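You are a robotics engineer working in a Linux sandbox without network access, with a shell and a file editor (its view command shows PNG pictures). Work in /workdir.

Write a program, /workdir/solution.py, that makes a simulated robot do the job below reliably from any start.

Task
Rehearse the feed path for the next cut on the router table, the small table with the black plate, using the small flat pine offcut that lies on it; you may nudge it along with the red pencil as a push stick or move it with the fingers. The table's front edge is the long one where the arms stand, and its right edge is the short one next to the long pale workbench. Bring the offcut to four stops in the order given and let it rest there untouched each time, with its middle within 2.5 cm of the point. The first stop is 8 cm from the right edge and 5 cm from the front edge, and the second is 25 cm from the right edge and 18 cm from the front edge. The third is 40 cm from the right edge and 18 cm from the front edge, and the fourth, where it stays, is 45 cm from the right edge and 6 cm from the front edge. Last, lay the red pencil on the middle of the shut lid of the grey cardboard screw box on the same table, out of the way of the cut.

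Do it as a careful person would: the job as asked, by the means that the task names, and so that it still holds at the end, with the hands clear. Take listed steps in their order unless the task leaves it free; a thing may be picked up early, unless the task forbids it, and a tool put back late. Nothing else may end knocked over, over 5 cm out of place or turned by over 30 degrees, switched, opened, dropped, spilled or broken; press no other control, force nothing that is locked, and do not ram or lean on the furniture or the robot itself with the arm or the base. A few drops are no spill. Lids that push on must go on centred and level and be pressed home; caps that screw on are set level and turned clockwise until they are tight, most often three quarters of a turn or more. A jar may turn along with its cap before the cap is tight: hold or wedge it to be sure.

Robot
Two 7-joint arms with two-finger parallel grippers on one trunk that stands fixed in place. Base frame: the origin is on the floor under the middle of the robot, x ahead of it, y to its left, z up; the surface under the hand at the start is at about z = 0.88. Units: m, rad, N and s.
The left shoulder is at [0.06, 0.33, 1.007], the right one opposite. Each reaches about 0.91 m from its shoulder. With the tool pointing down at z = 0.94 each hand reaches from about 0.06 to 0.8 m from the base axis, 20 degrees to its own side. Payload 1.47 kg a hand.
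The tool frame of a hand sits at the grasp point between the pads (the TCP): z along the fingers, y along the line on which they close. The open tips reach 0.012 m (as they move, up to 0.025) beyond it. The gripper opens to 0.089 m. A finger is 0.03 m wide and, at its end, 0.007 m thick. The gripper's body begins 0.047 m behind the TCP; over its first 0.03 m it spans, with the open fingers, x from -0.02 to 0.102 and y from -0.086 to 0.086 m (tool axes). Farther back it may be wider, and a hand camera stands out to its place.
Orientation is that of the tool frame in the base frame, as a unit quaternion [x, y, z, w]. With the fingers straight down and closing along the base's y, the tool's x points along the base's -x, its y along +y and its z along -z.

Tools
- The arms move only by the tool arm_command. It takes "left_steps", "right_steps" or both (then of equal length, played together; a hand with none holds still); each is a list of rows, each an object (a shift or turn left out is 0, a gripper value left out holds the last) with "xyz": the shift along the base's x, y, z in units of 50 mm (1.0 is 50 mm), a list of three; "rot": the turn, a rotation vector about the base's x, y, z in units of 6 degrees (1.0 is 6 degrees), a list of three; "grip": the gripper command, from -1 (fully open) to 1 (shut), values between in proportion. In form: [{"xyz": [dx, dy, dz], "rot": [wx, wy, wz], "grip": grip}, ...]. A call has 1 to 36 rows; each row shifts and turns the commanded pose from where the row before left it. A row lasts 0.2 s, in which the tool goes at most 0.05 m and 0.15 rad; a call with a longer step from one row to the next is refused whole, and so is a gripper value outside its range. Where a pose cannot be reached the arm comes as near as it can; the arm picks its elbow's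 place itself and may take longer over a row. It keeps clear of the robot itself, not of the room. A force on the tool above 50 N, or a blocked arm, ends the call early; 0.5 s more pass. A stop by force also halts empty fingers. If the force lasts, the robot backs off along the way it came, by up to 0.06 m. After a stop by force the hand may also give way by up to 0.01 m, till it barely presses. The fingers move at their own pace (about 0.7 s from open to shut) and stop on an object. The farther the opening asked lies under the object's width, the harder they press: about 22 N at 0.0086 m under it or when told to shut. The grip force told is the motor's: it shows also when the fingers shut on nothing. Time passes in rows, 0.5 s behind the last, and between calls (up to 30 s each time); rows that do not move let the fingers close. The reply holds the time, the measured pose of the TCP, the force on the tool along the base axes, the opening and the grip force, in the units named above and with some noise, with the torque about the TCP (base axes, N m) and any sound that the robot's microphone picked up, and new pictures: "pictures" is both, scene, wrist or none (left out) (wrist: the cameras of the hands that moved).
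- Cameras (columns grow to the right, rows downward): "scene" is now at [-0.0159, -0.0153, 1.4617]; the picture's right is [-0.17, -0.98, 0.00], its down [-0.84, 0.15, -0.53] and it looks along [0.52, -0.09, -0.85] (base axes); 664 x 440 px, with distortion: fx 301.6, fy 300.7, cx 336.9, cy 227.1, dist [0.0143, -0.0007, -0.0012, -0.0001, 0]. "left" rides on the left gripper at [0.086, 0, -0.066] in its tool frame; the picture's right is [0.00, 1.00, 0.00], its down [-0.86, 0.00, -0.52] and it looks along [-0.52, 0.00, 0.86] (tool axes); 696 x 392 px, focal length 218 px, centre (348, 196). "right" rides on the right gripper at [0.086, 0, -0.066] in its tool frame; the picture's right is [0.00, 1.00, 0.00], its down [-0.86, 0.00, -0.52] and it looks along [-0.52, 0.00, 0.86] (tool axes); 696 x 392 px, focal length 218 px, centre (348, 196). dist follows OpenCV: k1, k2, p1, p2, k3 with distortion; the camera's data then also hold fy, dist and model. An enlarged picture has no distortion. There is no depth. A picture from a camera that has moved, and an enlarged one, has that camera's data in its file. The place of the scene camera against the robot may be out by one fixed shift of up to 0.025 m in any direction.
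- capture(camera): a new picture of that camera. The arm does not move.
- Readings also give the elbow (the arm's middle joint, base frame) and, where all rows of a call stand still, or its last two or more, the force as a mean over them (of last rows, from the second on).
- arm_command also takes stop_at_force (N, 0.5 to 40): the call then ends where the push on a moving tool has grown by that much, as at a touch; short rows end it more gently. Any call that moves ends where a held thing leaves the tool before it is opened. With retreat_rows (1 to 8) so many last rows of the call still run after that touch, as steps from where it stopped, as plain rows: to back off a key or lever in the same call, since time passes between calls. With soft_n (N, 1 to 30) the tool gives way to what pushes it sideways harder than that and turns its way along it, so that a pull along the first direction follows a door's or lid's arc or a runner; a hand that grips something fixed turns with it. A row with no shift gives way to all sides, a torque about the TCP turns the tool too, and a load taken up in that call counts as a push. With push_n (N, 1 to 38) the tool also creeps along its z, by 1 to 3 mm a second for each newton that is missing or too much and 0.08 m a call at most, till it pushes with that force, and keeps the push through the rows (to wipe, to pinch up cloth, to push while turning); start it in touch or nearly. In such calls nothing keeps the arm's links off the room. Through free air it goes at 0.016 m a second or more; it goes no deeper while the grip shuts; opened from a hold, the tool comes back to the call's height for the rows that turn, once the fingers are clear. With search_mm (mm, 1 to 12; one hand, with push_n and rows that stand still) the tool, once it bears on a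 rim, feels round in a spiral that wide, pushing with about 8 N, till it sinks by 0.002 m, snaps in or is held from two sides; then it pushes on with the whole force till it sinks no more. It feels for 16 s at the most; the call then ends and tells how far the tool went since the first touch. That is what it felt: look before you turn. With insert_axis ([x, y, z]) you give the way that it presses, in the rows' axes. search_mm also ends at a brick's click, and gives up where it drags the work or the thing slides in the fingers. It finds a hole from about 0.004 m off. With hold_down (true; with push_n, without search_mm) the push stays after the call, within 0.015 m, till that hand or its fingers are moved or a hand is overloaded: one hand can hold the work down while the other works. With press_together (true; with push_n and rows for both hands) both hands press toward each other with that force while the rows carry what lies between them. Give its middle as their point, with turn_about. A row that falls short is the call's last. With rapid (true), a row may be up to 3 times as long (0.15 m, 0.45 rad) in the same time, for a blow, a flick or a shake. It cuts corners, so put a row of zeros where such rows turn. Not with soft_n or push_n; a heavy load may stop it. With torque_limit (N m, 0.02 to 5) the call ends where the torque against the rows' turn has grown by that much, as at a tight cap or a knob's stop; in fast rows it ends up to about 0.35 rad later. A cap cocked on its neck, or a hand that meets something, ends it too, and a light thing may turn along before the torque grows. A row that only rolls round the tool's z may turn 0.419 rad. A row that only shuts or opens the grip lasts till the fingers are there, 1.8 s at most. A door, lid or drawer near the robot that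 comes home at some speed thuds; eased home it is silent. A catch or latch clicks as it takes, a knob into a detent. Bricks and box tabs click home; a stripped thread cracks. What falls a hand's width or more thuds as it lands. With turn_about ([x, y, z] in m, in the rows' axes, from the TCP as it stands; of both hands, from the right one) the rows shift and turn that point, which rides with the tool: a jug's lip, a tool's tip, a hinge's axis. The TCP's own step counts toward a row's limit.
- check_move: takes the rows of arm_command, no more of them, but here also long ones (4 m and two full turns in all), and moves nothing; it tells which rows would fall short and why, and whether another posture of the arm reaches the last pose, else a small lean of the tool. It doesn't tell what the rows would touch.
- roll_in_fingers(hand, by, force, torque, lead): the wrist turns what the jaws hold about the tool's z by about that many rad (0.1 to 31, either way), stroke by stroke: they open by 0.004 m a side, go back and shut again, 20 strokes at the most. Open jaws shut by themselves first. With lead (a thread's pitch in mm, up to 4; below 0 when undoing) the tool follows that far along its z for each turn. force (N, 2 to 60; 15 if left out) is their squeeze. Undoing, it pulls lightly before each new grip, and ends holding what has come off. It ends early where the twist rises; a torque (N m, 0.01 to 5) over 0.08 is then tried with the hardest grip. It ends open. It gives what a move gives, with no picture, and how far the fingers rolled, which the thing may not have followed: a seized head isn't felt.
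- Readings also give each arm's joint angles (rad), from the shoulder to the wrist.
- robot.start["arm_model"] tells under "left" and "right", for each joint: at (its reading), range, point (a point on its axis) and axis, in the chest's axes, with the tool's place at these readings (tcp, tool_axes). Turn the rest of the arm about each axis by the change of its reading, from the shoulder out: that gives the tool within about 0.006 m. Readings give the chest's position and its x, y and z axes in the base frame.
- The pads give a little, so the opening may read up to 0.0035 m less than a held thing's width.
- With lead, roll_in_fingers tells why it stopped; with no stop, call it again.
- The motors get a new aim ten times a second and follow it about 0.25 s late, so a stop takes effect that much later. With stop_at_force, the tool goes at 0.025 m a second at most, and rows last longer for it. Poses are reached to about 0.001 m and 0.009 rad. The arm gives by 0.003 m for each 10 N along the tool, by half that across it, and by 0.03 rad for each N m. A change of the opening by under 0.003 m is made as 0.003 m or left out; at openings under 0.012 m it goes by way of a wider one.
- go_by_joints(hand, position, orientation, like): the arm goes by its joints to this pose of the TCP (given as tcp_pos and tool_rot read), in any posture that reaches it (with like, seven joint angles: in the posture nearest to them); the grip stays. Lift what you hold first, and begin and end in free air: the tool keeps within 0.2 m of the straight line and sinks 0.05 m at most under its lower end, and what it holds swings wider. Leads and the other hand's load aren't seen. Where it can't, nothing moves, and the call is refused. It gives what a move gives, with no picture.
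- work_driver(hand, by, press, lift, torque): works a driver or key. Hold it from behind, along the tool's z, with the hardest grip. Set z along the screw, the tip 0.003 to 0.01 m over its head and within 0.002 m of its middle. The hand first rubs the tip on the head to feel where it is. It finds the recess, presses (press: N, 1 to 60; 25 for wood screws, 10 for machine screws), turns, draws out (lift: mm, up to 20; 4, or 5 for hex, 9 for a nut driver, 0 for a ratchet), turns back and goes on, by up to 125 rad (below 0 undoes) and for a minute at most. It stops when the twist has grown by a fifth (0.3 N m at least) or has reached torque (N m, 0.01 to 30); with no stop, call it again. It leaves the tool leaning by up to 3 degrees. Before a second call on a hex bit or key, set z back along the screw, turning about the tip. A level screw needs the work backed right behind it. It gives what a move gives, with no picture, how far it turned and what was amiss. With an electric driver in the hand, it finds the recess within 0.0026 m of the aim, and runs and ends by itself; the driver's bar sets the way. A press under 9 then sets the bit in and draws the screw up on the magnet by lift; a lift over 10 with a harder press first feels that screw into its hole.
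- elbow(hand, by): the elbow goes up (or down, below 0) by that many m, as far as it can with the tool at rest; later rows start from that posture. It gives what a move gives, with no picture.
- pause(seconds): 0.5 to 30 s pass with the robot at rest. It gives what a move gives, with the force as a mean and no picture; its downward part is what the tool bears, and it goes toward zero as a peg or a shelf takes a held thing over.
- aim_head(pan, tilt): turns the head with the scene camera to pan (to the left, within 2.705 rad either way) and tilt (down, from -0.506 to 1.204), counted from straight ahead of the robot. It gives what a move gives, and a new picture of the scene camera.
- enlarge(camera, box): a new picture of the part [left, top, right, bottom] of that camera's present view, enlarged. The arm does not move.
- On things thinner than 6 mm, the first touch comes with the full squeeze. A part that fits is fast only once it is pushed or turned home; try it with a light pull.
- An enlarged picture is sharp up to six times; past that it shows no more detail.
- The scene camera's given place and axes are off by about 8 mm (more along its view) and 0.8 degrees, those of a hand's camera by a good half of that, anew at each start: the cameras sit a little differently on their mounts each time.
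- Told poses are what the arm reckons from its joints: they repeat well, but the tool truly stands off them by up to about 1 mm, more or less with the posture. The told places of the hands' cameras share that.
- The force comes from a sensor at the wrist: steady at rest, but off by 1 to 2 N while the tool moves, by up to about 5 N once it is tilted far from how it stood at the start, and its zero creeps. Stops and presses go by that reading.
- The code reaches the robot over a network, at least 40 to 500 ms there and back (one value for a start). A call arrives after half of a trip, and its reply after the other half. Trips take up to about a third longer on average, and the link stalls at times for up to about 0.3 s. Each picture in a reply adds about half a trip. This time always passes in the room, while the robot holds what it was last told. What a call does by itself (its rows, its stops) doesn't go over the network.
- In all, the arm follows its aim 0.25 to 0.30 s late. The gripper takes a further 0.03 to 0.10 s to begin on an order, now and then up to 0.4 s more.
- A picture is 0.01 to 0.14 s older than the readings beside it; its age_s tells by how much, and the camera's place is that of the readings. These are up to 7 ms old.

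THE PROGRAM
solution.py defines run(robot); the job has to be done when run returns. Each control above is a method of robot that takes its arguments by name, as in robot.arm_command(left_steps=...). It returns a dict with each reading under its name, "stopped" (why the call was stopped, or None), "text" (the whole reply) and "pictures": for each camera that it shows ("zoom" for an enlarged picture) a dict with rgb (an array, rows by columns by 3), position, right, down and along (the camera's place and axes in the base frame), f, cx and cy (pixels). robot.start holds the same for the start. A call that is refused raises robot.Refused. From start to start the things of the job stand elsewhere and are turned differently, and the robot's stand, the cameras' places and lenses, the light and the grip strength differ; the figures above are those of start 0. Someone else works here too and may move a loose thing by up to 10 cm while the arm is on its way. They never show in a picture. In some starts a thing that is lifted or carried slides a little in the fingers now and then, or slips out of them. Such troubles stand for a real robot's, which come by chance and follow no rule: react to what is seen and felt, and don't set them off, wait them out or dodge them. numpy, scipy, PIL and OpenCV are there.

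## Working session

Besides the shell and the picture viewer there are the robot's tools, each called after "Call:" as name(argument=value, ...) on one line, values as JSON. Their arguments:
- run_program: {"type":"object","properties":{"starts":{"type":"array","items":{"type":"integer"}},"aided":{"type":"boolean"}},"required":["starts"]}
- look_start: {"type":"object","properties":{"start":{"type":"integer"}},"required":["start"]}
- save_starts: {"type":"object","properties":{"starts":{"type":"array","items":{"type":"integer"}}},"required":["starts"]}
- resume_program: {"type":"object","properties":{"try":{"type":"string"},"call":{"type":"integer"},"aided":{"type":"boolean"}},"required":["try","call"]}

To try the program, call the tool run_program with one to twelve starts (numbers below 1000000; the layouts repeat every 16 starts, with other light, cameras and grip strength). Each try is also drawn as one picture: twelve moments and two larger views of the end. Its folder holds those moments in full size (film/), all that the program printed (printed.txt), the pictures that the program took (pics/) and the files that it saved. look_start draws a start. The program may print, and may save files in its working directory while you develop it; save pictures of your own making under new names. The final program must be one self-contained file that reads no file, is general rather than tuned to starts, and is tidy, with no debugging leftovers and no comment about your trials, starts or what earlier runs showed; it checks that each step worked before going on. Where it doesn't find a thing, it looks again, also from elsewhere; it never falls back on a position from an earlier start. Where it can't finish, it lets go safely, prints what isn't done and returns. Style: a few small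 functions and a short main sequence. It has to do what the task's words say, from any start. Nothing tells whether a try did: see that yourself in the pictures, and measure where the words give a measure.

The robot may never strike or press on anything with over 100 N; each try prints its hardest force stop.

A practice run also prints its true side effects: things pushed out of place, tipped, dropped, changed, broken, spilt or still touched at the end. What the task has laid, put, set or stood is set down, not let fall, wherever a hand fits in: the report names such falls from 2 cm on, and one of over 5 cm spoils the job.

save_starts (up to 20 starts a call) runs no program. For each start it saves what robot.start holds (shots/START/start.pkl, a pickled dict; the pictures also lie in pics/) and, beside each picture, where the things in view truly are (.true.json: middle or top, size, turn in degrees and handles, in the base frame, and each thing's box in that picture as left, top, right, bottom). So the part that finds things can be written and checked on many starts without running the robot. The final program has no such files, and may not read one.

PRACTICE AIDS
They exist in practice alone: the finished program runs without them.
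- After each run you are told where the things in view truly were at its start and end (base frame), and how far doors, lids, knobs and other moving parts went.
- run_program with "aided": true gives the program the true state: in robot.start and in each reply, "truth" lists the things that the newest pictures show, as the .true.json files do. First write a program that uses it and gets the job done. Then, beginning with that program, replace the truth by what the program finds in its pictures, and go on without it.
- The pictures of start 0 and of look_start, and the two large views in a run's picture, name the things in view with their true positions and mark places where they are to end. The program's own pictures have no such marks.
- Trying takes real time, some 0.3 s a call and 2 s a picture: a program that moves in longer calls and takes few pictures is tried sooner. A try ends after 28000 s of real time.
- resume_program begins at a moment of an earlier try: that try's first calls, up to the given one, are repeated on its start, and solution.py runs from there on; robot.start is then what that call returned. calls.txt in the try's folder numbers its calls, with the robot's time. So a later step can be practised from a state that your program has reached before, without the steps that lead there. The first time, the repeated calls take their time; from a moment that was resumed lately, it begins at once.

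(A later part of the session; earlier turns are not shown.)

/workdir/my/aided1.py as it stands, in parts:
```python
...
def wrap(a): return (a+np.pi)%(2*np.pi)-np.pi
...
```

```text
truly, at the start (base frame, m): pine scrap middle [0.328, 0.011, 0.889], turned -93.0 degrees; router table front edge top [0.3, 0.05, 0.88], turned -90.0 degrees; black insert plate top [0.45, 0.05, 0.88], turned -90.0 degrees; router table top top [0.45, 0.05, 0.88], turned -90.0 degrees; pencil middle [0.351, -0.186, 0.884], turned 100.0 degrees; screw box lid middle [0.651, -0.239, 0.945], turned to -0.0 degrees (shut 0.0, open 150.0); cream driver bit middle [0.607, 0.183, 0.909], turned to -0.0 degrees (shut 0.0, open 360.0); screw box middle [0.642, -0.238, 0.912], turned -96.0 degrees; cream driver trigger middle [0.66, 0.235, 0.911], slid to -0.0 (shut 0.0, open 0.008); impact driver middle [0.683, 0.248, 0.915], turned -85.0 degrees
truly, at the end (base frame, m): pine scrap middle [0.32, 0.15, 0.889], turned -96.0 degrees; router table front edge top [0.3, 0.05, 0.88], turned -90.0 degrees; black insert plate top [0.45, 0.05, 0.88], turned -90.0 degrees; router table top top [0.45, 0.05, 0.88], turned -90.0 degrees; pencil middle [0.65, -0.239, 0.95], turned 84.0 degrees; screw box lid middle [0.651, -0.239, 0.945], turned to -0.0 degrees (shut 0.0, open 150.0); thick pine board middle [0.44, -0.61, 0.897], turned -87.0 degrees; five amp hour battery middle [0.666, 0.36, 0.917], turned -85.0 degrees; grey rag middle [0.667, -0.567, 0.908], its own corners [[0.632, -0.505, 0.885], [0.731, -0.577, 0.887], [0.572, -0.68, 0.915], [0.704, -0.543, 0.944]], 20% lying open
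truly, parts that move: screw box lid turns from 0 (shut) to 150 (open) degrees: -0 at the start, -0 to -0 on the way, -0 at the end; cream driver bit turns from 0 (shut) to 360 (open) degrees: -0 at the start, -0 to -0 on the way, -0 at the end; cream driver trigger slides from 0 (shut) to 8 (open) mm: -0 at the start, -0 to -0 on the way, -0 at the end; right side plate screw slides from 0 (shut) to 8 (open) mm: -0 at the start, -0 to -0 on the way, -0 at the end; front right corner plate screw slides from 0 (shut) to 8 (open) mm: -0 at the start, -0 to -0 on the way, -0 at the end; back right corner plate screw slides from 0 (shut) to 8 (open) mm: -0 at the start, -0 to -0 on the way, -0 at the end; front right middle plate screw slides from 0 (shut) to 8 (open) mm: -0 at the start, -0 to -0 on the way, -0 at the end; front left middle plate screw slides from 0 (shut) to 8 (open) mm: -0 at the start, -0 to -0 on the way, -0 at the end
.2] 0.0405 101.9
right move [ 0.446 -0.208  0.99 ] -> [ 0.4461 -0.208   0.9898] rot err 0.005 None [0.302, -0.232, 0.003, 2.22, 0.002, 1.15, -1.285] [0.0439, -0.3351, 1.3042] [0.6, 0.4, -0.5] 0.0888 102.7
right move [ 0.446 -0.208  0.935] -> [ 0.4462 -0.2078  0.9354] rot err 0.009 None [0.302, -0.175, 0.007, 2.323, -0.005, 0.998, -1.278] [0.0611, -0.3289, 1.3049] [0.5, 0.5, -0.2] 0.0405 104.5
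right move [ 0.446 -0.208  0.906] -> [ 0.4466 -0.2078  0.9057] rot err 0.005 None [0.3, -0.133, 0.003, 2.372, 0.003, 0.904, -1.288] [0.0729, -0.326, 1.304] [0.5, 0.3, -0.4] 0.0405 106.6
grip 0 0.0075 27.6 [0.5, 0.7, -0.5] None 107.8
right move [ 0.446 -0.208  0.92 ] -> [ 0.4459 -0.2079  0.9199] rot err 0.005 None [0.3, -0.161, 0.005, 2.36, 0.002, 0.939, -1.285] [0.065, -0.328, 1.305] [0.6, 0.6, -0.7] 0.0075 109.7
right move [ 0.541 -0.239  0.92 ] -> [ 0.5413 -0.2394  0.9194] rot err 0.006 None [0.236, 0.117, -0.052, 2.042, 0.01, 0.984, -1.293] [0.144, -0.3131, 1.2918] [0.1, 0.7, -0.5] 0.0075 111.6
right move [ 0.541 -0.239  0.985] -> [ 0.5402 -0.2391  0.9856] rot err 0.003 None [0.234, 0.054, -0.049, 1.923, 0.005, 1.166, -1.279] [0.1269, -0.317, 1.2971] [0.4, 0.6, -0.4] 0.0075 113.2
right move [ 0.651 -0.239  0.985] -> [ 0.6514 -0.2388  0.984 ] rot err 0.005 None [0.232, 0.436, -0.105, 1.417, 0.047, 1.286, -1.339] [0.228, -0.2961, 1.2509] [0.5, 0.7, -0.6] 0.0075 115.0
right move [ 0.651 -0.239  0.967] -> [ 0.651  -0.2385  0.9722] rot err 0.009 stopped in row 6 (right hand): the force on the tool changed by as much as was asked; the commanded pose now lies on the row's line, as far along as the tool got [0.234, 0.445, -0.103, 1.435, 0.042, 1.269, -1.335] [0.2298, -0.2951, 1.2491] [0.7, 0.6, 0.2] 0.0075 117.0
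grip 0.03 0.03 0.1 [0.6, 0.6, -0.4] None 118.2
right move [ 0.651 -0.239  1.005] -> [ 0.6509 -0.2394  1.005 ] rot err 0.008 None [0.225, 0.428, -0.098, 1.368, 0.044, 1.34, -1.346] [0.2261, -0.2972, 1.2519] [0.5, 0.7, -0.4] 0.03 119.2
right move [ 0.6213 -0.2436  1.055 ] -> [ 0.6211 -0.2436  1.0559] rot err 0.004 None [0.229, 0.321, -0.096, 1.377, 0.033, 1.443, -1.335] [0.1987, -0.3028, 1.269] [0.3, 0.8, -0.1] 0.0888 120.4
pencil at {'name': 'pencil', 'centre': [0.65, -0.239, 0.95], 'size': [0.172, 0.008, 0.008], 'yaw': 84.0, 'tilt': 9, 'foot_top_z': [0.945, 0.954]} goal [ 0.651 -0.239]
right jump [ 0.36 -0.45  1.18] -> [ 0.3597 -0.4501  1.1796] rot err 0.003 None [-0.386, -0.445, 0.005, 1.852, 0.0, 1.733, 0.016] [-0.013, -0.3, 1.2939] [0.4, 0.7, -0.5] 0.0888 123.0

start 13: the program ran to its end; ended at 117 s after 101 calls; force stops 0; side effects: none; picture: runs/006_start13/film.png
truly, at the start (base frame, m): pine scrap middle [0.468, 0.084, 0.889], turned -173.0 degrees; router table front edge top [0.35, 0.05, 0.88], turned -90.0 degrees; black insert plate top [0.5, 0.05, 0.88], turned -90.0 degrees; router table top top [0.5, 0.05, 0.88], turned -90.0 degrees; pencil middle [0.423, -0.204, 0.884], turned 70.0 degrees; screw box lid middle [0.701, -0.239, 0.945], turned to -0.0 degrees (shut 0.0, open 150.0); screw box middle [0.692, -0.238, 0.912], turned -96.0 degrees; cream driver bit middle [0.657, 0.183, 0.909], turned to -0.0 degrees (shut 0.0, open 360.0); cream driver trigger middle [0.71, 0.235, 0.911], slid to -0.0 (shut 0.0, open 0.008); thick pine board middle [0.49, -0.61, 0.897], turned -87.0 degrees
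truly, at the end (base frame, m): pine scrap middle [0.37, 0.152, 0.889], turned -173.0 degrees; router table front edge top [0.35, 0.05, 0.88], turned -90.0 degrees; black insert plate top [0.5, 0.05, 0.88], turned -90.0 degrees; router table top top [0.5, 0.05, 0.88], turned -90.0 degrees; pencil middle [0.701, -0.238, 0.95], turned 84.0 degrees; screw box lid middle [0.701, -0.239, 0.945], turned to -0.0 degrees (shut 0.0, open 150.0); thick pine board middle [0.49, -0.61, 0.897], turned -87.0 degrees
truly, parts that move: screw box lid turns from 0 (shut) to 150 (open) degrees: -0 at the start, -0 to -0 on the way, -0 at the end; cream driver bit turns from 0 (shut) to 360 (open) degrees: -0 at the start, -0 to -0 on the way, -0 at the end; cream driver trigger slides from 0 (shut) to 8 (open) mm: -0 at the start, -0 to -0 on the way, -0 at the end; front right corner plate screw slides from 0 (shut) to 8 (open) mm: -0 at the start, -0 to -0 on the way, -0 at the end; right side plate screw slides from 0 (shut) to 8 (open) mm: -0 at the start, -0 to -0 on the way, -0 at the end; back right corner plate screw slides from 0 (shut) to 8 (open) mm: -0 at the start, -0 to -0 on the way, -0 at the end; front right middle plate screw slides from 0 (shut) to 8 (open) mm: -0 at the start, -0 to -0 on the way, -0 at the end; front left corner plate screw slides from 0 (shut) to 8 (open) mm: -0 at the start, -0 to -0 on the way, -0 at the end
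.6
right move [ 0.52  -0.191  0.99 ] -> [ 0.5202 -0.1921  0.9895] rot err 0.003 None [0.171, 0.023, 0.122, 1.95, -0.005, 1.171, -1.274] [0.117, -0.3142, 1.299] [0.1, -0.4, 0.2] 0.0888 99.2
right move [ 0.52  -0.191  0.935] -> [ 0.5198 -0.1909  0.9356] rot err 0.002 None [0.173, 0.066, 0.126, 2.058, -0.012, 1.018, -1.265] [0.1291, -0.3109, 1.2959] [0.3, -0.2, 0.5] 0.0399 100.2
right move [ 0.52  -0.191  0.906] -> [ 0.52   -0.1908  0.905 ] rot err 0.008 None [0.169, 0.108, 0.124, 2.098, -0.005, 0.941, -1.272] [0.1409, -0.31, 1.293] [-0.1, -0.4, 0.4] 0.0397 102.0
grip 0 0.0071 21.0 [0.0, -0.2, 0.2] None 103.2
right move [ 0.52  -0.191  0.92 ] -> [ 0.5197 -0.1907  0.9207] rot err 0.005 None [0.173, 0.082, 0.126, 2.084, -0.014, 0.974, -1.264] [0.1341, -0.311, 1.295] [0.0, -0.1, 0.4] 0.0071 104.2
right move [ 0.591 -0.239  0.92 ] -> [ 0.592  -0.2399  0.9206] rot err 0.003 None [0.106, 0.274, 0.068, 1.831, -0.023, 1.038, -1.286] [0.1888, -0.3131, 1.275] [0.0, -0.3, 0.1] 0.0071 105.8
right move [ 0.591 -0.239  0.985] -> [ 0.59   -0.2392  0.984 ] rot err 0.005 None [0.105, 0.218, 0.072, 1.719, -0.017, 1.208, -1.286] [0.174, -0.314, 1.282] [0.0, -0.4, -0.3] 0.0071 107.2
right move [ 0.701 -0.239  0.985] -> [ 0.7011 -0.2387  0.985 ] rot err 0.004 None [0.105, 0.661, 0.063, 1.059, -0.04, 1.422, -1.302] [0.28, -0.3041, 1.2059] [-0.1, -0.6, -0.1] 0.0071 109.1
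right move [ 0.701 -0.239  0.967] -> [ 0.7015 -0.2386  0.9715] rot err 0.009 stopped in row 7 (right hand): the force on the tool changed by as much as was asked; the commanded pose now lies on the row's line, as far along as the tool got [0.098, 0.656, 0.068, 1.107, -0.035, 1.377, -1.304] [0.279, -0.3049, 1.2068] [-0.2, -0.2, 0.7] 0.0071 111.4
grip 0.03 0.0304 0.0 [0.0, -0.2, 0.7] None 112.3
right move [ 0.701 -0.239  1.005] -> [ 0.7008 -0.2393  1.0027] rot err 0.004 None [0.103, 0.67, 0.066, 0.995, -0.042, 1.48, -1.302] [0.2812, -0.303, 1.204] [0.3, -0.4, -0.8] 0.0304 113.1
right move [ 0.6713 -0.2432  1.055 ] -> [ 0.6709 -0.2435  1.0562] rot err 0.001 None [0.096, 0.55, 0.073, 1.033, -0.038, 1.56, -1.309] [0.2571, -0.3069, 1.2289] [0.0, -0.4, -0.3] 0.0888 114.1
pencil at {'name': 'pencil', 'centre': [0.701, -0.238, 0.95], 'size': [0.172, 0.008, 0.008], 'yaw': 84.0, 'tilt': 9, 'foot_top_z': [0.945, 0.954]} goal [ 0.701 -0.239]
right jump [ 0.36 -0.45  1.18] -> [ 0.3596 -0.451   1.1801] rot err 0.002 None [-0.372, -0.442, -0.009, 1.847, -0.003, 1.738, 0.019] [-0.0121, -0.3022, 1.294] [0.3, -0.2, 0.1] 0.0888 116.5
```

```bash
cd /workdir
cat > my/data.py <<'E'
import pickle,glob,numpy as np,cv2
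def logs(pat='runs/00[56]_start*'):
    for d in sorted(glob.glob(pat),key=lambda s:int(s.split('start')[1])):
        yield int(d.split('start')[1]),pickle.load(open(d+'/log.pkl','rb'))
def sheet(ims,cols,name='my/m.png'):
    ims=list(ims)
    h=max(i.shape[0] for i in ims); w=max(i.shape[1] for i in ims)
    ims=[cv2.copyMakeBorder(i if i.ndim==3 else np.dstack([i]*3),0,h-i.shape[0],0,w-i.shape[1],0) for i in [np.clip(i,0,255).astype(np.uint8) for i in ims]]
    while len(ims)%cols: ims.append(ims[0]*0)
    cv2.imwrite(name,np.vstack([np.hstack(ims[i:i+cols]) for i in range(0,len(ims),cols)])[...,::-1])
def project(pic,P):
    d=P-pic['position']; z=np.maximum(d@pic['along'],1e-3); x=d@pic['right']/z; y=d@pic['down']/z
    if 'dist' in pic:
        k1,k2,p1,p2,k3=pic['dist']; r=x*x+y*y; s=1+r*(k1+r*(k2+r*k3))
        x,y=x*s+2*p1*x*y+p2*(r+2*x*x),y*s+p1*(r+2*y*y)+2*p2*x*y
    return (pic['cx']+pic['f']*x).astype('f4'),(pic['cy']+pic.get('fy',pic['f'])*y).astype('f4')
def ortho(pic,c,yaw,hx,hy,z,res):
    a,b=np.meshgrid(np.arange(-hx,hx+1e-9,res),np.arange(-hy,hy+1e-9,res))
    P=np.dstack([c[0]+a*np.cos(yaw)-b*np.sin(yaw),c[1]+a*np.sin(yaw)+b*np.cos(yaw),a*0+z])
    return cv2.remap(pic['rgb'],*project(pic,P),cv2.INTER_LINEAR)
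E
cat > my/t1.py <<'E'
from data import *
ims=[]
for s,L in logs():
  if s in (0,2,5,7,9,10,11,13):
    for tag in ('scene','lid','lid held','pencil put'):
        l=[l for l in L if l[0]==tag][-1]
        im=ortho(l[1],l[2]['screw box lid']['centre'],np.radians(-6),0.085,0.07,0.945,0.001).copy()
        cv2.drawMarker(im,(85,70),(0,255,0),0,7); ims.append(im)
sheet(ims,8)
E
python3 my/t1.py
```

```text
(no output)
```

View /workdir/my/m.png

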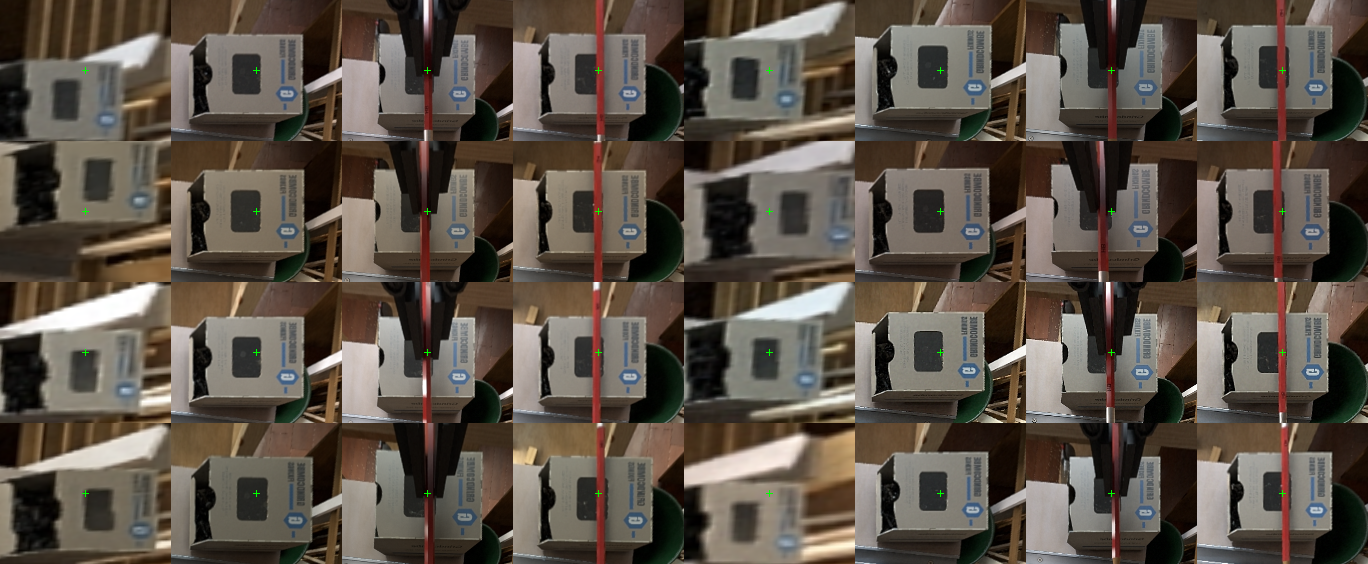

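```bash
cd /workdir; cat > my/t2.py <<'E'
from data import *
import matplotlib; matplotlib.use('Agg'); import matplotlib.pyplot as plt
E
python3 -c "import matplotlib" 2>&1; cat > my/t2.py <<'E'
from data import *
np.set_printoptions(precision=2,suppress=True,linewidth=200)
def ch(v): v=np.asarray(v,float)+4; return np.array([np.log(v[0]/v[1]),np.log(v[1]/v[2])])
acc=[];ims=[]
for s,L in logs():
    o=[];t=[];p=[];lum=[]
    for tag,pic,T,st in L:
        org=np.array(T['router table top']['top'][:2])
        if tag in('pine scrap hover','pine scrap low','pine scrap put'):
            c=T['pine scrap']; im=ortho(pic,c['centre'],np.radians(c['yaw']),0.02,0.012,0.898,0.002)
            o.append(ch(np.median(im.reshape(-1,3),0)))
            im=ortho(pic,org+[0.03,0],0,0.2,0.33,0.88,0.004).reshape(-1,3).astype(float)
            g=im.mean(1); k=(g>70)&(im.max(1)<245); t.append(ch(np.median(im[k],0))); lum.append(np.median(g[k]))
        if tag=='lid':
            acc.append(ortho(pic,T['screw box lid']['centre'],np.radians(-6),0.07,0.06,0.945,0.0005).astype('f4'))
    o=np.array(o);t=np.array(t);d=o-t
    print(s,'table',t.mean(0),t.std(0),'offcut-table',d.mean(0),d.min(0),d.max(0),'lum',int(min(lum)),int(max(lum)))
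m=np.mean(acc,0); m=cv2.resize(m,None,fx=2,fy=2)
for k in range(0,141,10): cv2.line(m,(k*4,0),(k*4,8),(255,255,0)); cv2.line(m,(0,k*4),(8,k*4),(255,255,0))
cv2.drawMarker(m,(280,240),(0,255,0),0,11)
sheet([m*1.4],1)
E
python3 my/t2.py
```

```text
Traceback (most recent call last):
  File "<string>", line 1, in <module>
    import matplotlib
ModuleNotFoundError: No module named 'matplotlib'
0 table [0.09 0.03] [0.01 0.02] offcut-table [0.04 0.17] [0.01 0.13] [0.06 0.21] lum 132 168
1 table [0.1  0.08] [0.01 0.01] offcut-table [0.04 0.17] [0.02 0.14] [0.07 0.23] lum 161 191
2 table [0.04 0.04] [0.02 0.03] offcut-table [0.05 0.17] [0.02 0.08] [0.08 0.23] lum 155 191
3 table [ 0.02 -0.01] [0.01 0.01] offcut-table [0.05 0.19] [0.04 0.18] [0.06 0.2 ] lum 141 188
4 table [0.12 0.1 ] [0.02 0.02] offcut-table [0.03 0.17] [-0.    0.13] [0.06 0.19] lum 143 206
5 table [0.11 0.11] [0.01 0.01] offcut-table [0.05 0.2 ] [0.03 0.15] [0.07 0.25] lum 145 177
6 table [0.03 0.06] [0.01 0.04] offcut-table [0.04 0.16] [0.02 0.08] [0.06 0.2 ] lum 151 192
7 table [0.11 0.04] [0.01 0.01] offcut-table [0.04 0.18] [0.02 0.13] [0.06 0.21] lum 132 165
8 table [0.03 0.05] [0.01 0.02] offcut-table [0.06 0.21] [0.05 0.16] [0.07 0.23] lum 124 171
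9 table [0.07 0.05] [0.01 0.01] offcut-table [0.05 0.17] [0.04 0.15] [0.06 0.21] lum 160 194
10 table [0.06 0.07] [0.01 0.02] offcut-table [0.05 0.16] [0.04 0.11] [0.06 0.19] lum 152 194
11 table [0.06 0.08] [0.01 0.01] offcut-table [0.06 0.21] [0.03 0.14] [0.09 0.26] lum 125 173
12 table [0.1  0.07] [0.03 0.03] offcut-table [0.05 0.2 ] [0.02 0.18] [0.07 0.23] lum 129 186
13 table [0.07 0.04] [0.01 0.01] offcut-table [0.04 0.19] [0.01 0.05] [0.06 0.22] lum 141 181
```

View /workdir/my/m.png

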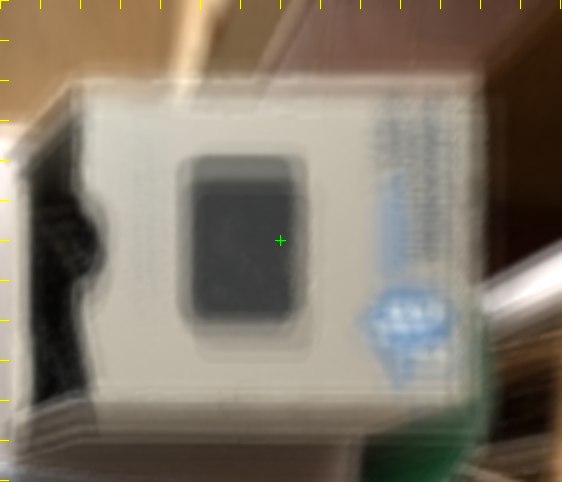

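```bash
cd /workdir; cat > my/t3.py <<'E'
from data import *
def ch(v): v=np.asarray(v,float)+4; return np.log(v[...,1]/v[...,2])
rec=[]
for s,L in logs():
    for i,(tag,pic,T,st) in enumerate(L):
        org=np.array(T['router table top']['top'][:2])
        if tag in('pine scrap hover','pine scrap low','pine scrap put'):
            c=T['pine scrap']; im=ortho(pic,c['centre'],np.radians(c['yaw']),0.02,0.012,0.898,0.002)
            o=ch(np.median(im.reshape(-1,3),0))
            im=ortho(pic,org+[0.03,0],0,0.2,0.33,0.88,0.004).reshape(-1,3).astype(float)
            g=im.mean(1); k=(g>70)&(im.max(1)<245); t=ch(np.median(im[k],0))
            rec.append((o-t,s,i,t,pic,c))
rec.sort(key=lambda r:r[0]); ims=[]
for d,s,i,t,pic,c in rec[:16:2]+rec[40::40][:4]:
    im=ortho(pic,c['centre'],0,0.11,0.09,0.898,0.001).copy()
    y=(ch(cv2.GaussianBlur(im.astype('f4'),(0,0),1))-t)*600+80
    cv2.putText(im,f'{s} {i} {d:.2f}',(3,14),0,0.5,(255,0,0),1)
    ims+=[im,y]
sheet(ims,6)
E
python3 my/t3.py
```

```text
(no output)
```

View /workdir/my/m.png

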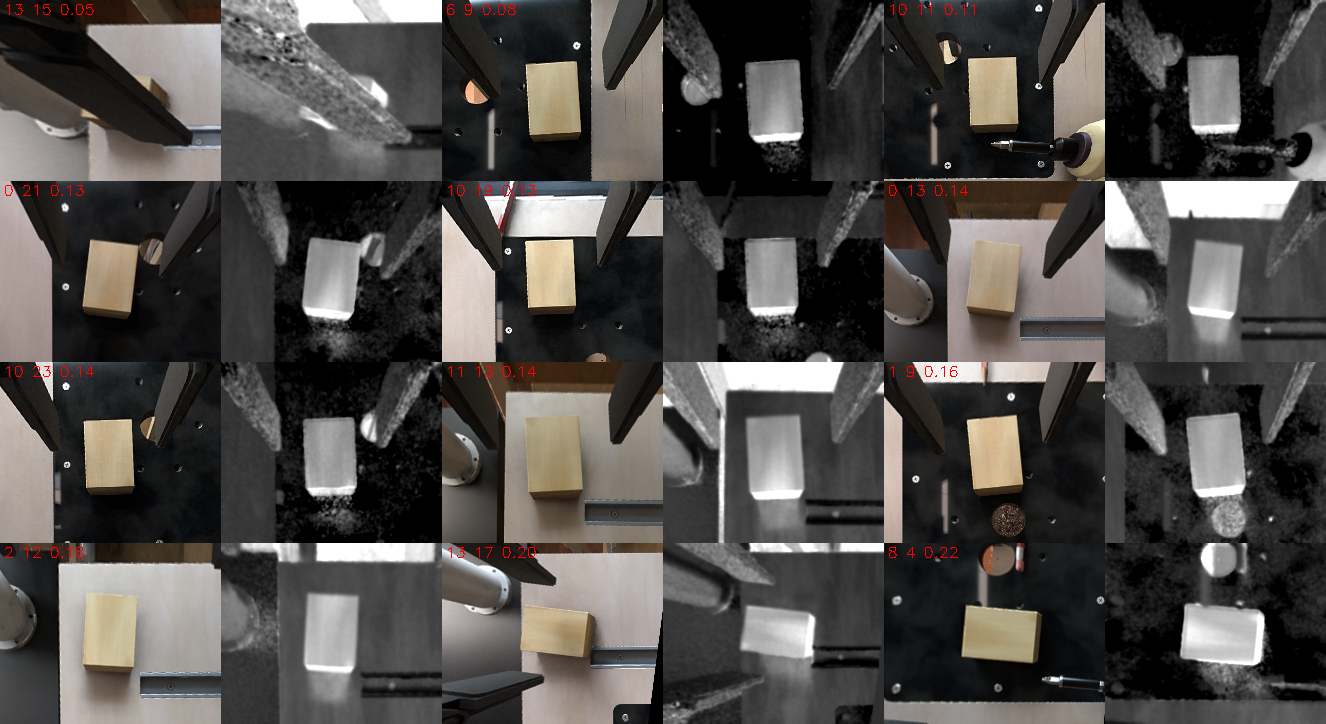

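```bash
cd /workdir; cat > my/t4.py <<'E'
from data import *
ims=[];prof=[];pl=[]
for s,L in logs():
    for i,(tag,pic,T,st) in enumerate(L):
        if tag in('pencil hover',):
            c=T['pencil']; im=ortho(pic,c['centre'],np.radians(c['yaw']),0.11,0.012,0.884,0.0005)
            ims.append(im)
        if tag=='survey0':
            org=np.array(T['router table top']['top'][:2])
            pl.append(ortho(pic,org+[0.03,0],0,0.25,0.38,0.88,0.001).astype('f4'))
m=np.mean(ims,0); f=np.log((m[...,0]+20)/(m[...,1]+20))
print(np.round(f[18:31].mean(0)[::6],2))
g=np.mean(pl,0).mean(2)
for name,p,o in (('x',g[400:480].mean(0),-0.25+0.03+0.19),('y',g[:,200:300].mean(1),-0.38+0.35)):
    d=np.abs(np.gradient(p)); print(name,[round(k/1000+o,3) for k in range(3,len(d)-3) if d[k]==d[k-3:k+4].max() and d[k]>3])
sheet(ims[:18]+[m],3)
E
python3 my/t4.py
```

```text
[0.09 0.08 0.07 0.06 0.06 0.08 0.1  0.11 0.14 0.17 0.15 0.1  0.05 0.07
 0.11 0.18 0.38 0.5  0.55 0.54 0.55 0.54 0.55 0.56 0.57 0.57 0.57 0.6
 0.6  0.6  0.59 0.59 0.58 0.56 0.56 0.55 0.55 0.54 0.54 0.54 0.54 0.55
 0.57 0.59 0.6  0.62 0.62 0.6  0.6  0.59 0.58 0.57 0.59 0.58 0.57 0.57
 0.56 0.56 0.55 0.5  0.41 0.3  0.2  0.16 0.11 0.09 0.07 0.05 0.05 0.04
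 0.05 0.05 0.06 0.06]
x [-0.001, 0.106, 0.115, 0.273, 0.329, 0.363, 0.369, 0.374, 0.379, 0.39]
y [-0.001, 0.121, 0.14, 0.146, 0.192, 0.373, 0.496, 0.51, 0.515, 0.523, 0.556, 0.562, 0.573, 0.578, 0.586, 0.596, 0.701, 0.71, 0.722]
```

View /workdir/my/m.png

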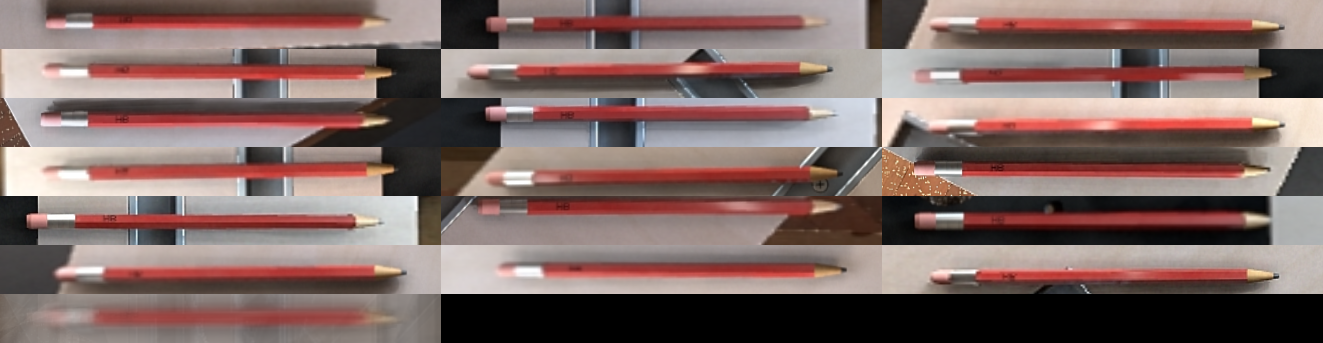

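```bash
cd /workdir; ls; ls my runs; cat my/data.py; cat my/base.py; cat my/aided1.py
```

```text
my
pics
runs
shots
solution.py
start0
my:
aided1.py
base.py
data.py
kin.py
m.png
mont.py
scene0.png
scene1.png
scene2.png
scene3.png
show.py
summ.py
t1.py
t2.py
t3.py
t4.py

runs:
002_start1
003_start0
004_start0
005_start1
005_start12
006_start0
006_start10
006_start11
006_start13
006_start2
006_start3
006_start4
006_start5
006_start6
006_start7
006_start8
006_start9
import pickle,glob,numpy as np,cv2
def logs(pat='runs/00[56]_start*'):
    for d in sorted(glob.glob(pat),key=lambda s:int(s.split('start')[1])):
        yield int(d.split('start')[1]),pickle.load(open(d+'/log.pkl','rb'))
def sheet(ims,cols,name='my/m.png'):
    ims=list(ims)
    h=max(i.shape[0] for i in ims); w=max(i.shape[1] for i in ims)
    ims=[cv2.copyMakeBorder(i if i.ndim==3 else np.dstack([i]*3),0,h-i.shape[0],0,w-i.shape[1],0) for i in [np.clip(i,0,255).astype(np.uint8) for i in ims]]
    while len(ims)%cols: ims.append(ims[0]*0)
    cv2.imwrite(name,np.vstack([np.hstack(ims[i:i+cols]) for i in range(0,len(ims),cols)])[...,::-1])
def project(pic,P):
    d=P-pic['position']; z=np.maximum(d@pic['along'],1e-3); x=d@pic['right']/z; y=d@pic['down']/z
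    if 'dist' in pic:
        k1,k2,p1,p2,k3=pic['dist']; r=x*x+y*y; s=1+r*(k1+r*(k2+r*k3))
        x,y=x*s+2*p1*x*y+p2*(r+2*x*x),y*s+p1*(r+2*y*y)+2*p2*x*y
    return (pic['cx']+pic['f']*x).astype('f4'),(pic['cy']+pic.get('fy',pic['f'])*y).astype('f4')
def ortho(pic,c,yaw,hx,hy,z,res):
    a,b=np.meshgrid(np.arange(-hx,hx+1e-9,res),np.arange(-hy,hy+1e-9,res))
    P=np.dstack([c[0]+a*np.cos(yaw)-b*np.sin(yaw),c[1]+a*np.sin(yaw)+b*np.cos(yaw),a*0+z])
    return cv2.remap(pic['rgb'],*project(pic,P),cv2.INTER_LINEAR)
import numpy as np, pickle
from scipy.spatial.transform import Rotation as Rot
SH={'left':np.array([0.06,0.33]),'right':np.array([0.06,-0.33])}
def wrap(a): return (a+np.pi)%(2*np.pi)-np.pi
def tool(heading=0., tilt=0.):
    return Rot.from_euler('z', heading) * Rot.from_euler('y', -tilt) * Rot.from_quat([1,0,0,0])
def az(h,p):
    d=np.array(p[:2])-SH[h]; return np.arctan2(d[1],d[0])
class B:
    def __init__(s, robot):
        s.r=robot; s.s=robot.start; s.log=[]; s.truth={}; s.note(robot.start)
    def note(s,r):
        for t in r.get('truth') or []: s.truth[t['name']]=t
    def pose(s,h): return np.array(s.s[h+'_tcp_pos']), Rot.from_quat(s.s[h+'_tool_rot'])
    def rows(s,h,p,R=None,step=0.04,grip=None):
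        p0,R0=s.pose(h)
        d=np.array(p)-p0; w=(R*R0.inv()).as_rotvec() if R is not None else np.zeros(3)
        n=int(min(36,max(1,np.ceil(np.linalg.norm(d)/step),np.ceil(np.linalg.norm(w)/0.14))))
        row={'xyz':(d/n/0.05).tolist(),'rot':(np.degrees(w)/n/6).tolist()}
        if grip is not None: row['grip']=grip
        return [row]*n
    def say(s,h,w,p,R):
        q,Q=s.pose(h)
        print(h,w,np.round(p,4),'->',q,'rot err',None if R is None else round((R*Q.inv()).magnitude(),3),s.s['stopped'],s.s[h+'_joint angles'], s.s[h+'_elbow'], s.s[h+'_wrist_force'], s.s[h+'_width'],s.s['t'])
    def go(s,h,p,R=None,step=0.04,grip=None,**k):
        s.s=s.r.arm_command(**{h+'_steps':s.rows(h,p,R,step,grip)},**k)
        s.say(h,'go',p,R)
        return s.s
    def jump(s,h,p,heading,tilt=0.):
        a=az(h,p); sg=1 if h=='right' else -1
        R=tool(heading,tilt)
        try:
            s.s=s.r.go_by_joints(hand=h,position=list(map(float,p)),orientation=R.as_quat().tolist(),like=[sg*a,-0.1,0,1.9,0,1.3,sg*wrap(a-heading)])
        except s.r.Refused as e:
            print('REFUSED',h,p,heading,e); return False
        s.say(h,'jump',p,R); return True
    def snap(s,c,tag,box=None):
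        r=s.r.capture(camera=c) if box is None else s.r.enlarge(camera=c,box=box)
        pic=r['pictures'][c if box is None else 'zoom']
        s.note(r)
        s.log.append((tag,pic,dict(s.truth),{k:v for k,v in s.s.items() if k not in('pictures','truth','arm_model')}))
        return r
    def dump(s):
        pickle.dump(s.log,open('log.pkl','wb'))
import numpy as np, pickle
from scipy.spatial.transform import Rotation as Rot
SH={'left':np.array([0.06,0.33]),'right':np.array([0.06,-0.33])}
def wrap(a): return (a+np.pi)%(2*np.pi)-np.pi
def tool(heading=0., tilt=0.):
    return Rot.from_euler('z', heading) * Rot.from_euler('y', -tilt) * Rot.from_quat([1,0,0,0])
def az(h,p):
    d=np.array(p[:2])-SH[h]; return np.arctan2(d[1],d[0])
class B:
    def __init__(s, robot):
        s.r=robot; s.s=robot.start; s.log=[]; s.truth={}; s.note(robot.start)
    def note(s,r):
        for t in r.get('truth') or []: s.truth[t['name']]=t
    def pose(s,h): return np.array(s.s[h+'_tcp_pos']), Rot.from_quat(s.s[h+'_tool_rot'])
    def rows(s,h,p,R=None,step=0.04,grip=None):
        p0,R0=s.pose(h)
        d=np.array(p)-p0; w=(R*R0.inv()).as_rotvec() if R is not None else np.zeros(3)
        n=int(min(36,max(1,np.ceil(np.linalg.norm(d)/step),np.ceil(np.linalg.norm(w)/0.14))))
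        row={'xyz':(d/n/0.05).tolist(),'rot':(np.degrees(w)/n/6).tolist()}
        if grip is not None: row['grip']=grip
        return [row]*n
    def say(s,h,w,p,R):
        q,Q=s.pose(h)
        print(h,w,np.round(p,4),'->',q,'rot err',None if R is None else round((R*Q.inv()).magnitude(),3),s.s['stopped'],s.s[h+'_joint angles'], s.s[h+'_elbow'], s.s[h+'_wrist_force'], s.s[h+'_width'],s.s['t'])
    def go(s,h,p,R=None,step=0.04,grip=None,**k):
        s.s=s.r.arm_command(**{h+'_steps':s.rows(h,p,R,step,grip)},**k)
        s.say(h,'go',p,R)
        return s.s
    def jump(s,h,p,heading,tilt=0.):
        a=az(h,p); sg=1 if h=='right' else -1
        R=tool(heading,tilt)
        try:
            s.s=s.r.go_by_joints(hand=h,position=list(map(float,p)),orientation=R.as_quat().tolist(),like=[sg*a,-0.1,0,1.9,0,1.3,sg*wrap(a-heading)])
        except s.r.Refused as e:
            print('REFUSED',h,p,heading,e); return False
        s.say(h,'jump',p,R); return True
    def snap(s,c,tag,box=None):
        r=s.r.capture(camera=c) if box is None else s.r.enlarge(camera=c,box=box)
        pic=r['pictures'][c if box is None else 'zoom']
        s.note(r)
        s.log.append((tag,pic,dict(s.truth),{k:v for k,v in s.s.items() if k not in('pictures','truth','arm_model')}))
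        return r
    def dump(s):
        pickle.dump(s.log,open('log.pkl','wb'))
Z=0.88
class C(B):
    hand='right'
    def heading(s):
        x=s.pose(s.hand)[1].apply([1,0,0]); return np.arctan2(x[1],x[0])
    def move(s,p,heading=None,step=0.04,width=None,force=None,hold=0):
        h=s.hand; p0,R0=s.pose(h); h0=s.heading(); p=np.array(p,float)
        if heading is None: heading=h0
        turn=az(h,p)-az(h,p0)+wrap(heading-az(h,p))-wrap(h0-az(h,p0))
        n=int(max(1,np.ceil(np.linalg.norm(p-p0)/step),np.ceil(abs(turn)/0.13)))
        Rs=[R0]+[tool(h0+turn*k/n) for k in range(1,n+1)]
        rows=[{'xyz':((p-p0)/n/0.05).tolist(),'rot':(np.degrees((b*a.inv()).as_rotvec())/6).tolist()} for a,b in zip(Rs,Rs[1:])]
        if width is not None: rows[0]['grip']=1-2*width/0.089
        kw={'stop_at_force':force} if force else {}
        for i in range(0,n,36):
            s.s=s.r.arm_command(**{h+'_steps':rows[i:i+36]},**kw)
            if s.s['stopped']: break
        s.say(h,'move',p,tool(heading)); return s.s['stopped']
    def grip(s,w):
        s.s=s.r.arm_command(**{s.hand+'_steps':[{'grip':1-2*w/0.089}]})
        print('grip',w,s.s[s.hand+'_width'],s.s[s.hand+'_grip_force'],s.s[s.hand+'_wrist_force'],s.s['stopped'],s.s['t'])
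        return s.s[s.hand+'_width']
    def thing(s,n):
        t=s.truth[n]; return np.array(t['centre'][:2]),np.radians(t.get('yaw',0))
    def park(s):
        h=s.hand; p,_=s.pose(h)
        if p[2]<1.04:
            d=p[:2]-SH[h]; r=np.linalg.norm(d)
            s.move([*(SH[h]+d*min(1,0.6/r)),1.06])
        sg=1 if h=='left' else -1
        s.jump(h,[0.36,0.45*sg,1.18],0.4*sg)
def pick(b,name,op):
    for k in range(4):
        c,yaw=b.thing(name)
        hd=min([yaw,yaw+np.pi],key=lambda a:abs(wrap(a-az(b.hand,c)))+(3*np.cos(a) if c[0]>b.org[0]+0.25 else 0)+10*(abs(wrap(a-az(b.hand,c)))>2.8))
        if b.pose(b.hand)[0][2]>1.1: b.jump(b.hand,[*(c-0.05*np.array([np.cos(az(b.hand,c)),np.sin(az(b.hand,c))])),1.06],hd)
        b.move([*c,Z+0.11],hd,width=0.089)
        b.snap(b.hand,name+' hover')
        if np.linalg.norm(b.thing(name)[0]-c)>0.005: print('MOVED at hover',name); continue
        b.move([*c,Z+0.055],hd,width=op)
        b.snap(b.hand,name+' low')
        if np.linalg.norm(b.thing(name)[0]-c)>0.005: print('MOVED at low',name); b.move([*c,Z+0.11]); continue
        b.move([*c,Z+0.026],hd,step=0.005,force=5)
        w=b.grip(0)
        if w<0.003: b.move([*c,Z+0.11],width=op); b.snap(b.hand,name+' miss'); continue
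        st=b.move([*c,Z+0.04],hd,step=0.01)
        b.snap(b.hand,name+' held')
        return hd
def put(b,name,p,z,hd,op):
    b.move([*p,z+0.022],hd,step=0.003,force=3)
    b.grip(op)
    b.move([*p,z+0.06],hd)
    q=np.array(p)
    if z>0.9: q=q-0.03*np.array([np.cos(az(b.hand,p)),np.sin(az(b.hand,p))])
    b.move([*q,z+0.11],hd,width=0.089)
    b.snap(b.hand,name+' put'); print(name,'at',b.truth[name],'goal',p)
def run(robot):
    b=C(robot)
    b.hand='left'; b.park(); b.hand='right'; b.park()
    b.s=r=robot.aim_head(pan=0.0,tilt=0.95); b.note(r); b.log.append(('scene',r['pictures']['scene'],dict(b.truth),{}))
    t=b.truth['router table top']['top']; org=b.org=np.array([t[0]-0.19,t[1]-0.35])
    b.jump('right',[*(org+[0.12,0.2]),1.18],0.0,0.3); b.snap('right','survey0')
    b.jump('right',[*(org+[0.2,0.12]),1.18],np.pi/2); b.snap('right','survey1')
    b.jump('right',[*(org+[0.13,0.2]),1.15],2.9,0.3); b.snap('right','survey2')
    stops=[org+s for s in ([0.05,0.08],[0.18,0.25],[0.18,0.40],[0.06,0.45])]
    c,yaw=b.thing('pencil')
    pts=c+np.linspace(-0.086,0.086,20)[:,None]*[np.cos(yaw),np.sin(yaw)]
    if min(np.linalg.norm(pts-s,axis=1).min() for s in stops)<0.07:
        pick(b,'pencil',0.04)
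        spot=org+[0.21,0.11] if np.linalg.norm(b.thing('pine scrap')[0]-(org+[0.21,0.2]))>0.08 else org+[0.055,0.26]
        b.move([*spot,Z+0.04],np.pi/2,step=0.02)
        put(b,'pencil',spot,Z,np.pi/2,0.03)
    for s in stops:
        hand='right' if np.linalg.norm(b.thing('pine scrap')[0]-SH['right'])<0.66 else 'left'
        if hand!=b.hand: b.park(); b.hand=hand
        for k in range(3):
            pick(b,'pine scrap',0.078)
            hd=az(b.hand,s)+np.clip(wrap(b.heading()-az(b.hand,s)),-1.5,1.5)
            if not b.move([*s,Z+0.04],hd,step=0.02): break
            print(b.s['text']); b.move([*b.pose(b.hand)[0][:2],Z+0.11],width=0.089); b.snap(b.hand,'lost')
        put(b,'pine scrap',s,Z,hd,0.078)
    lid=b.thing('screw box lid')[0]; hd=np.radians(84)
    b.move([*(lid-[0.07,0]),1.05],hd); b.snap('right','lid')
    for k in range(3):
        pick(b,'pencil',0.04)
        st=lid-[0.11,0]
        if not (b.move([*st,Z+0.04],hd,step=0.02) or b.move([*st,0.985],hd,step=0.02) or b.move([*lid,0.985],hd,step=0.02)): break
        print(b.s['text']); b.move([*b.pose(b.hand)[0][:2],Z+0.11],width=0.089); b.snap(b.hand,'lost')
    b.snap('right','lid held')
    put(b,'pencil',lid,0.945,hd,0.03)
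    b.park()
    b.snap('scene','end')
    b.dump()
```

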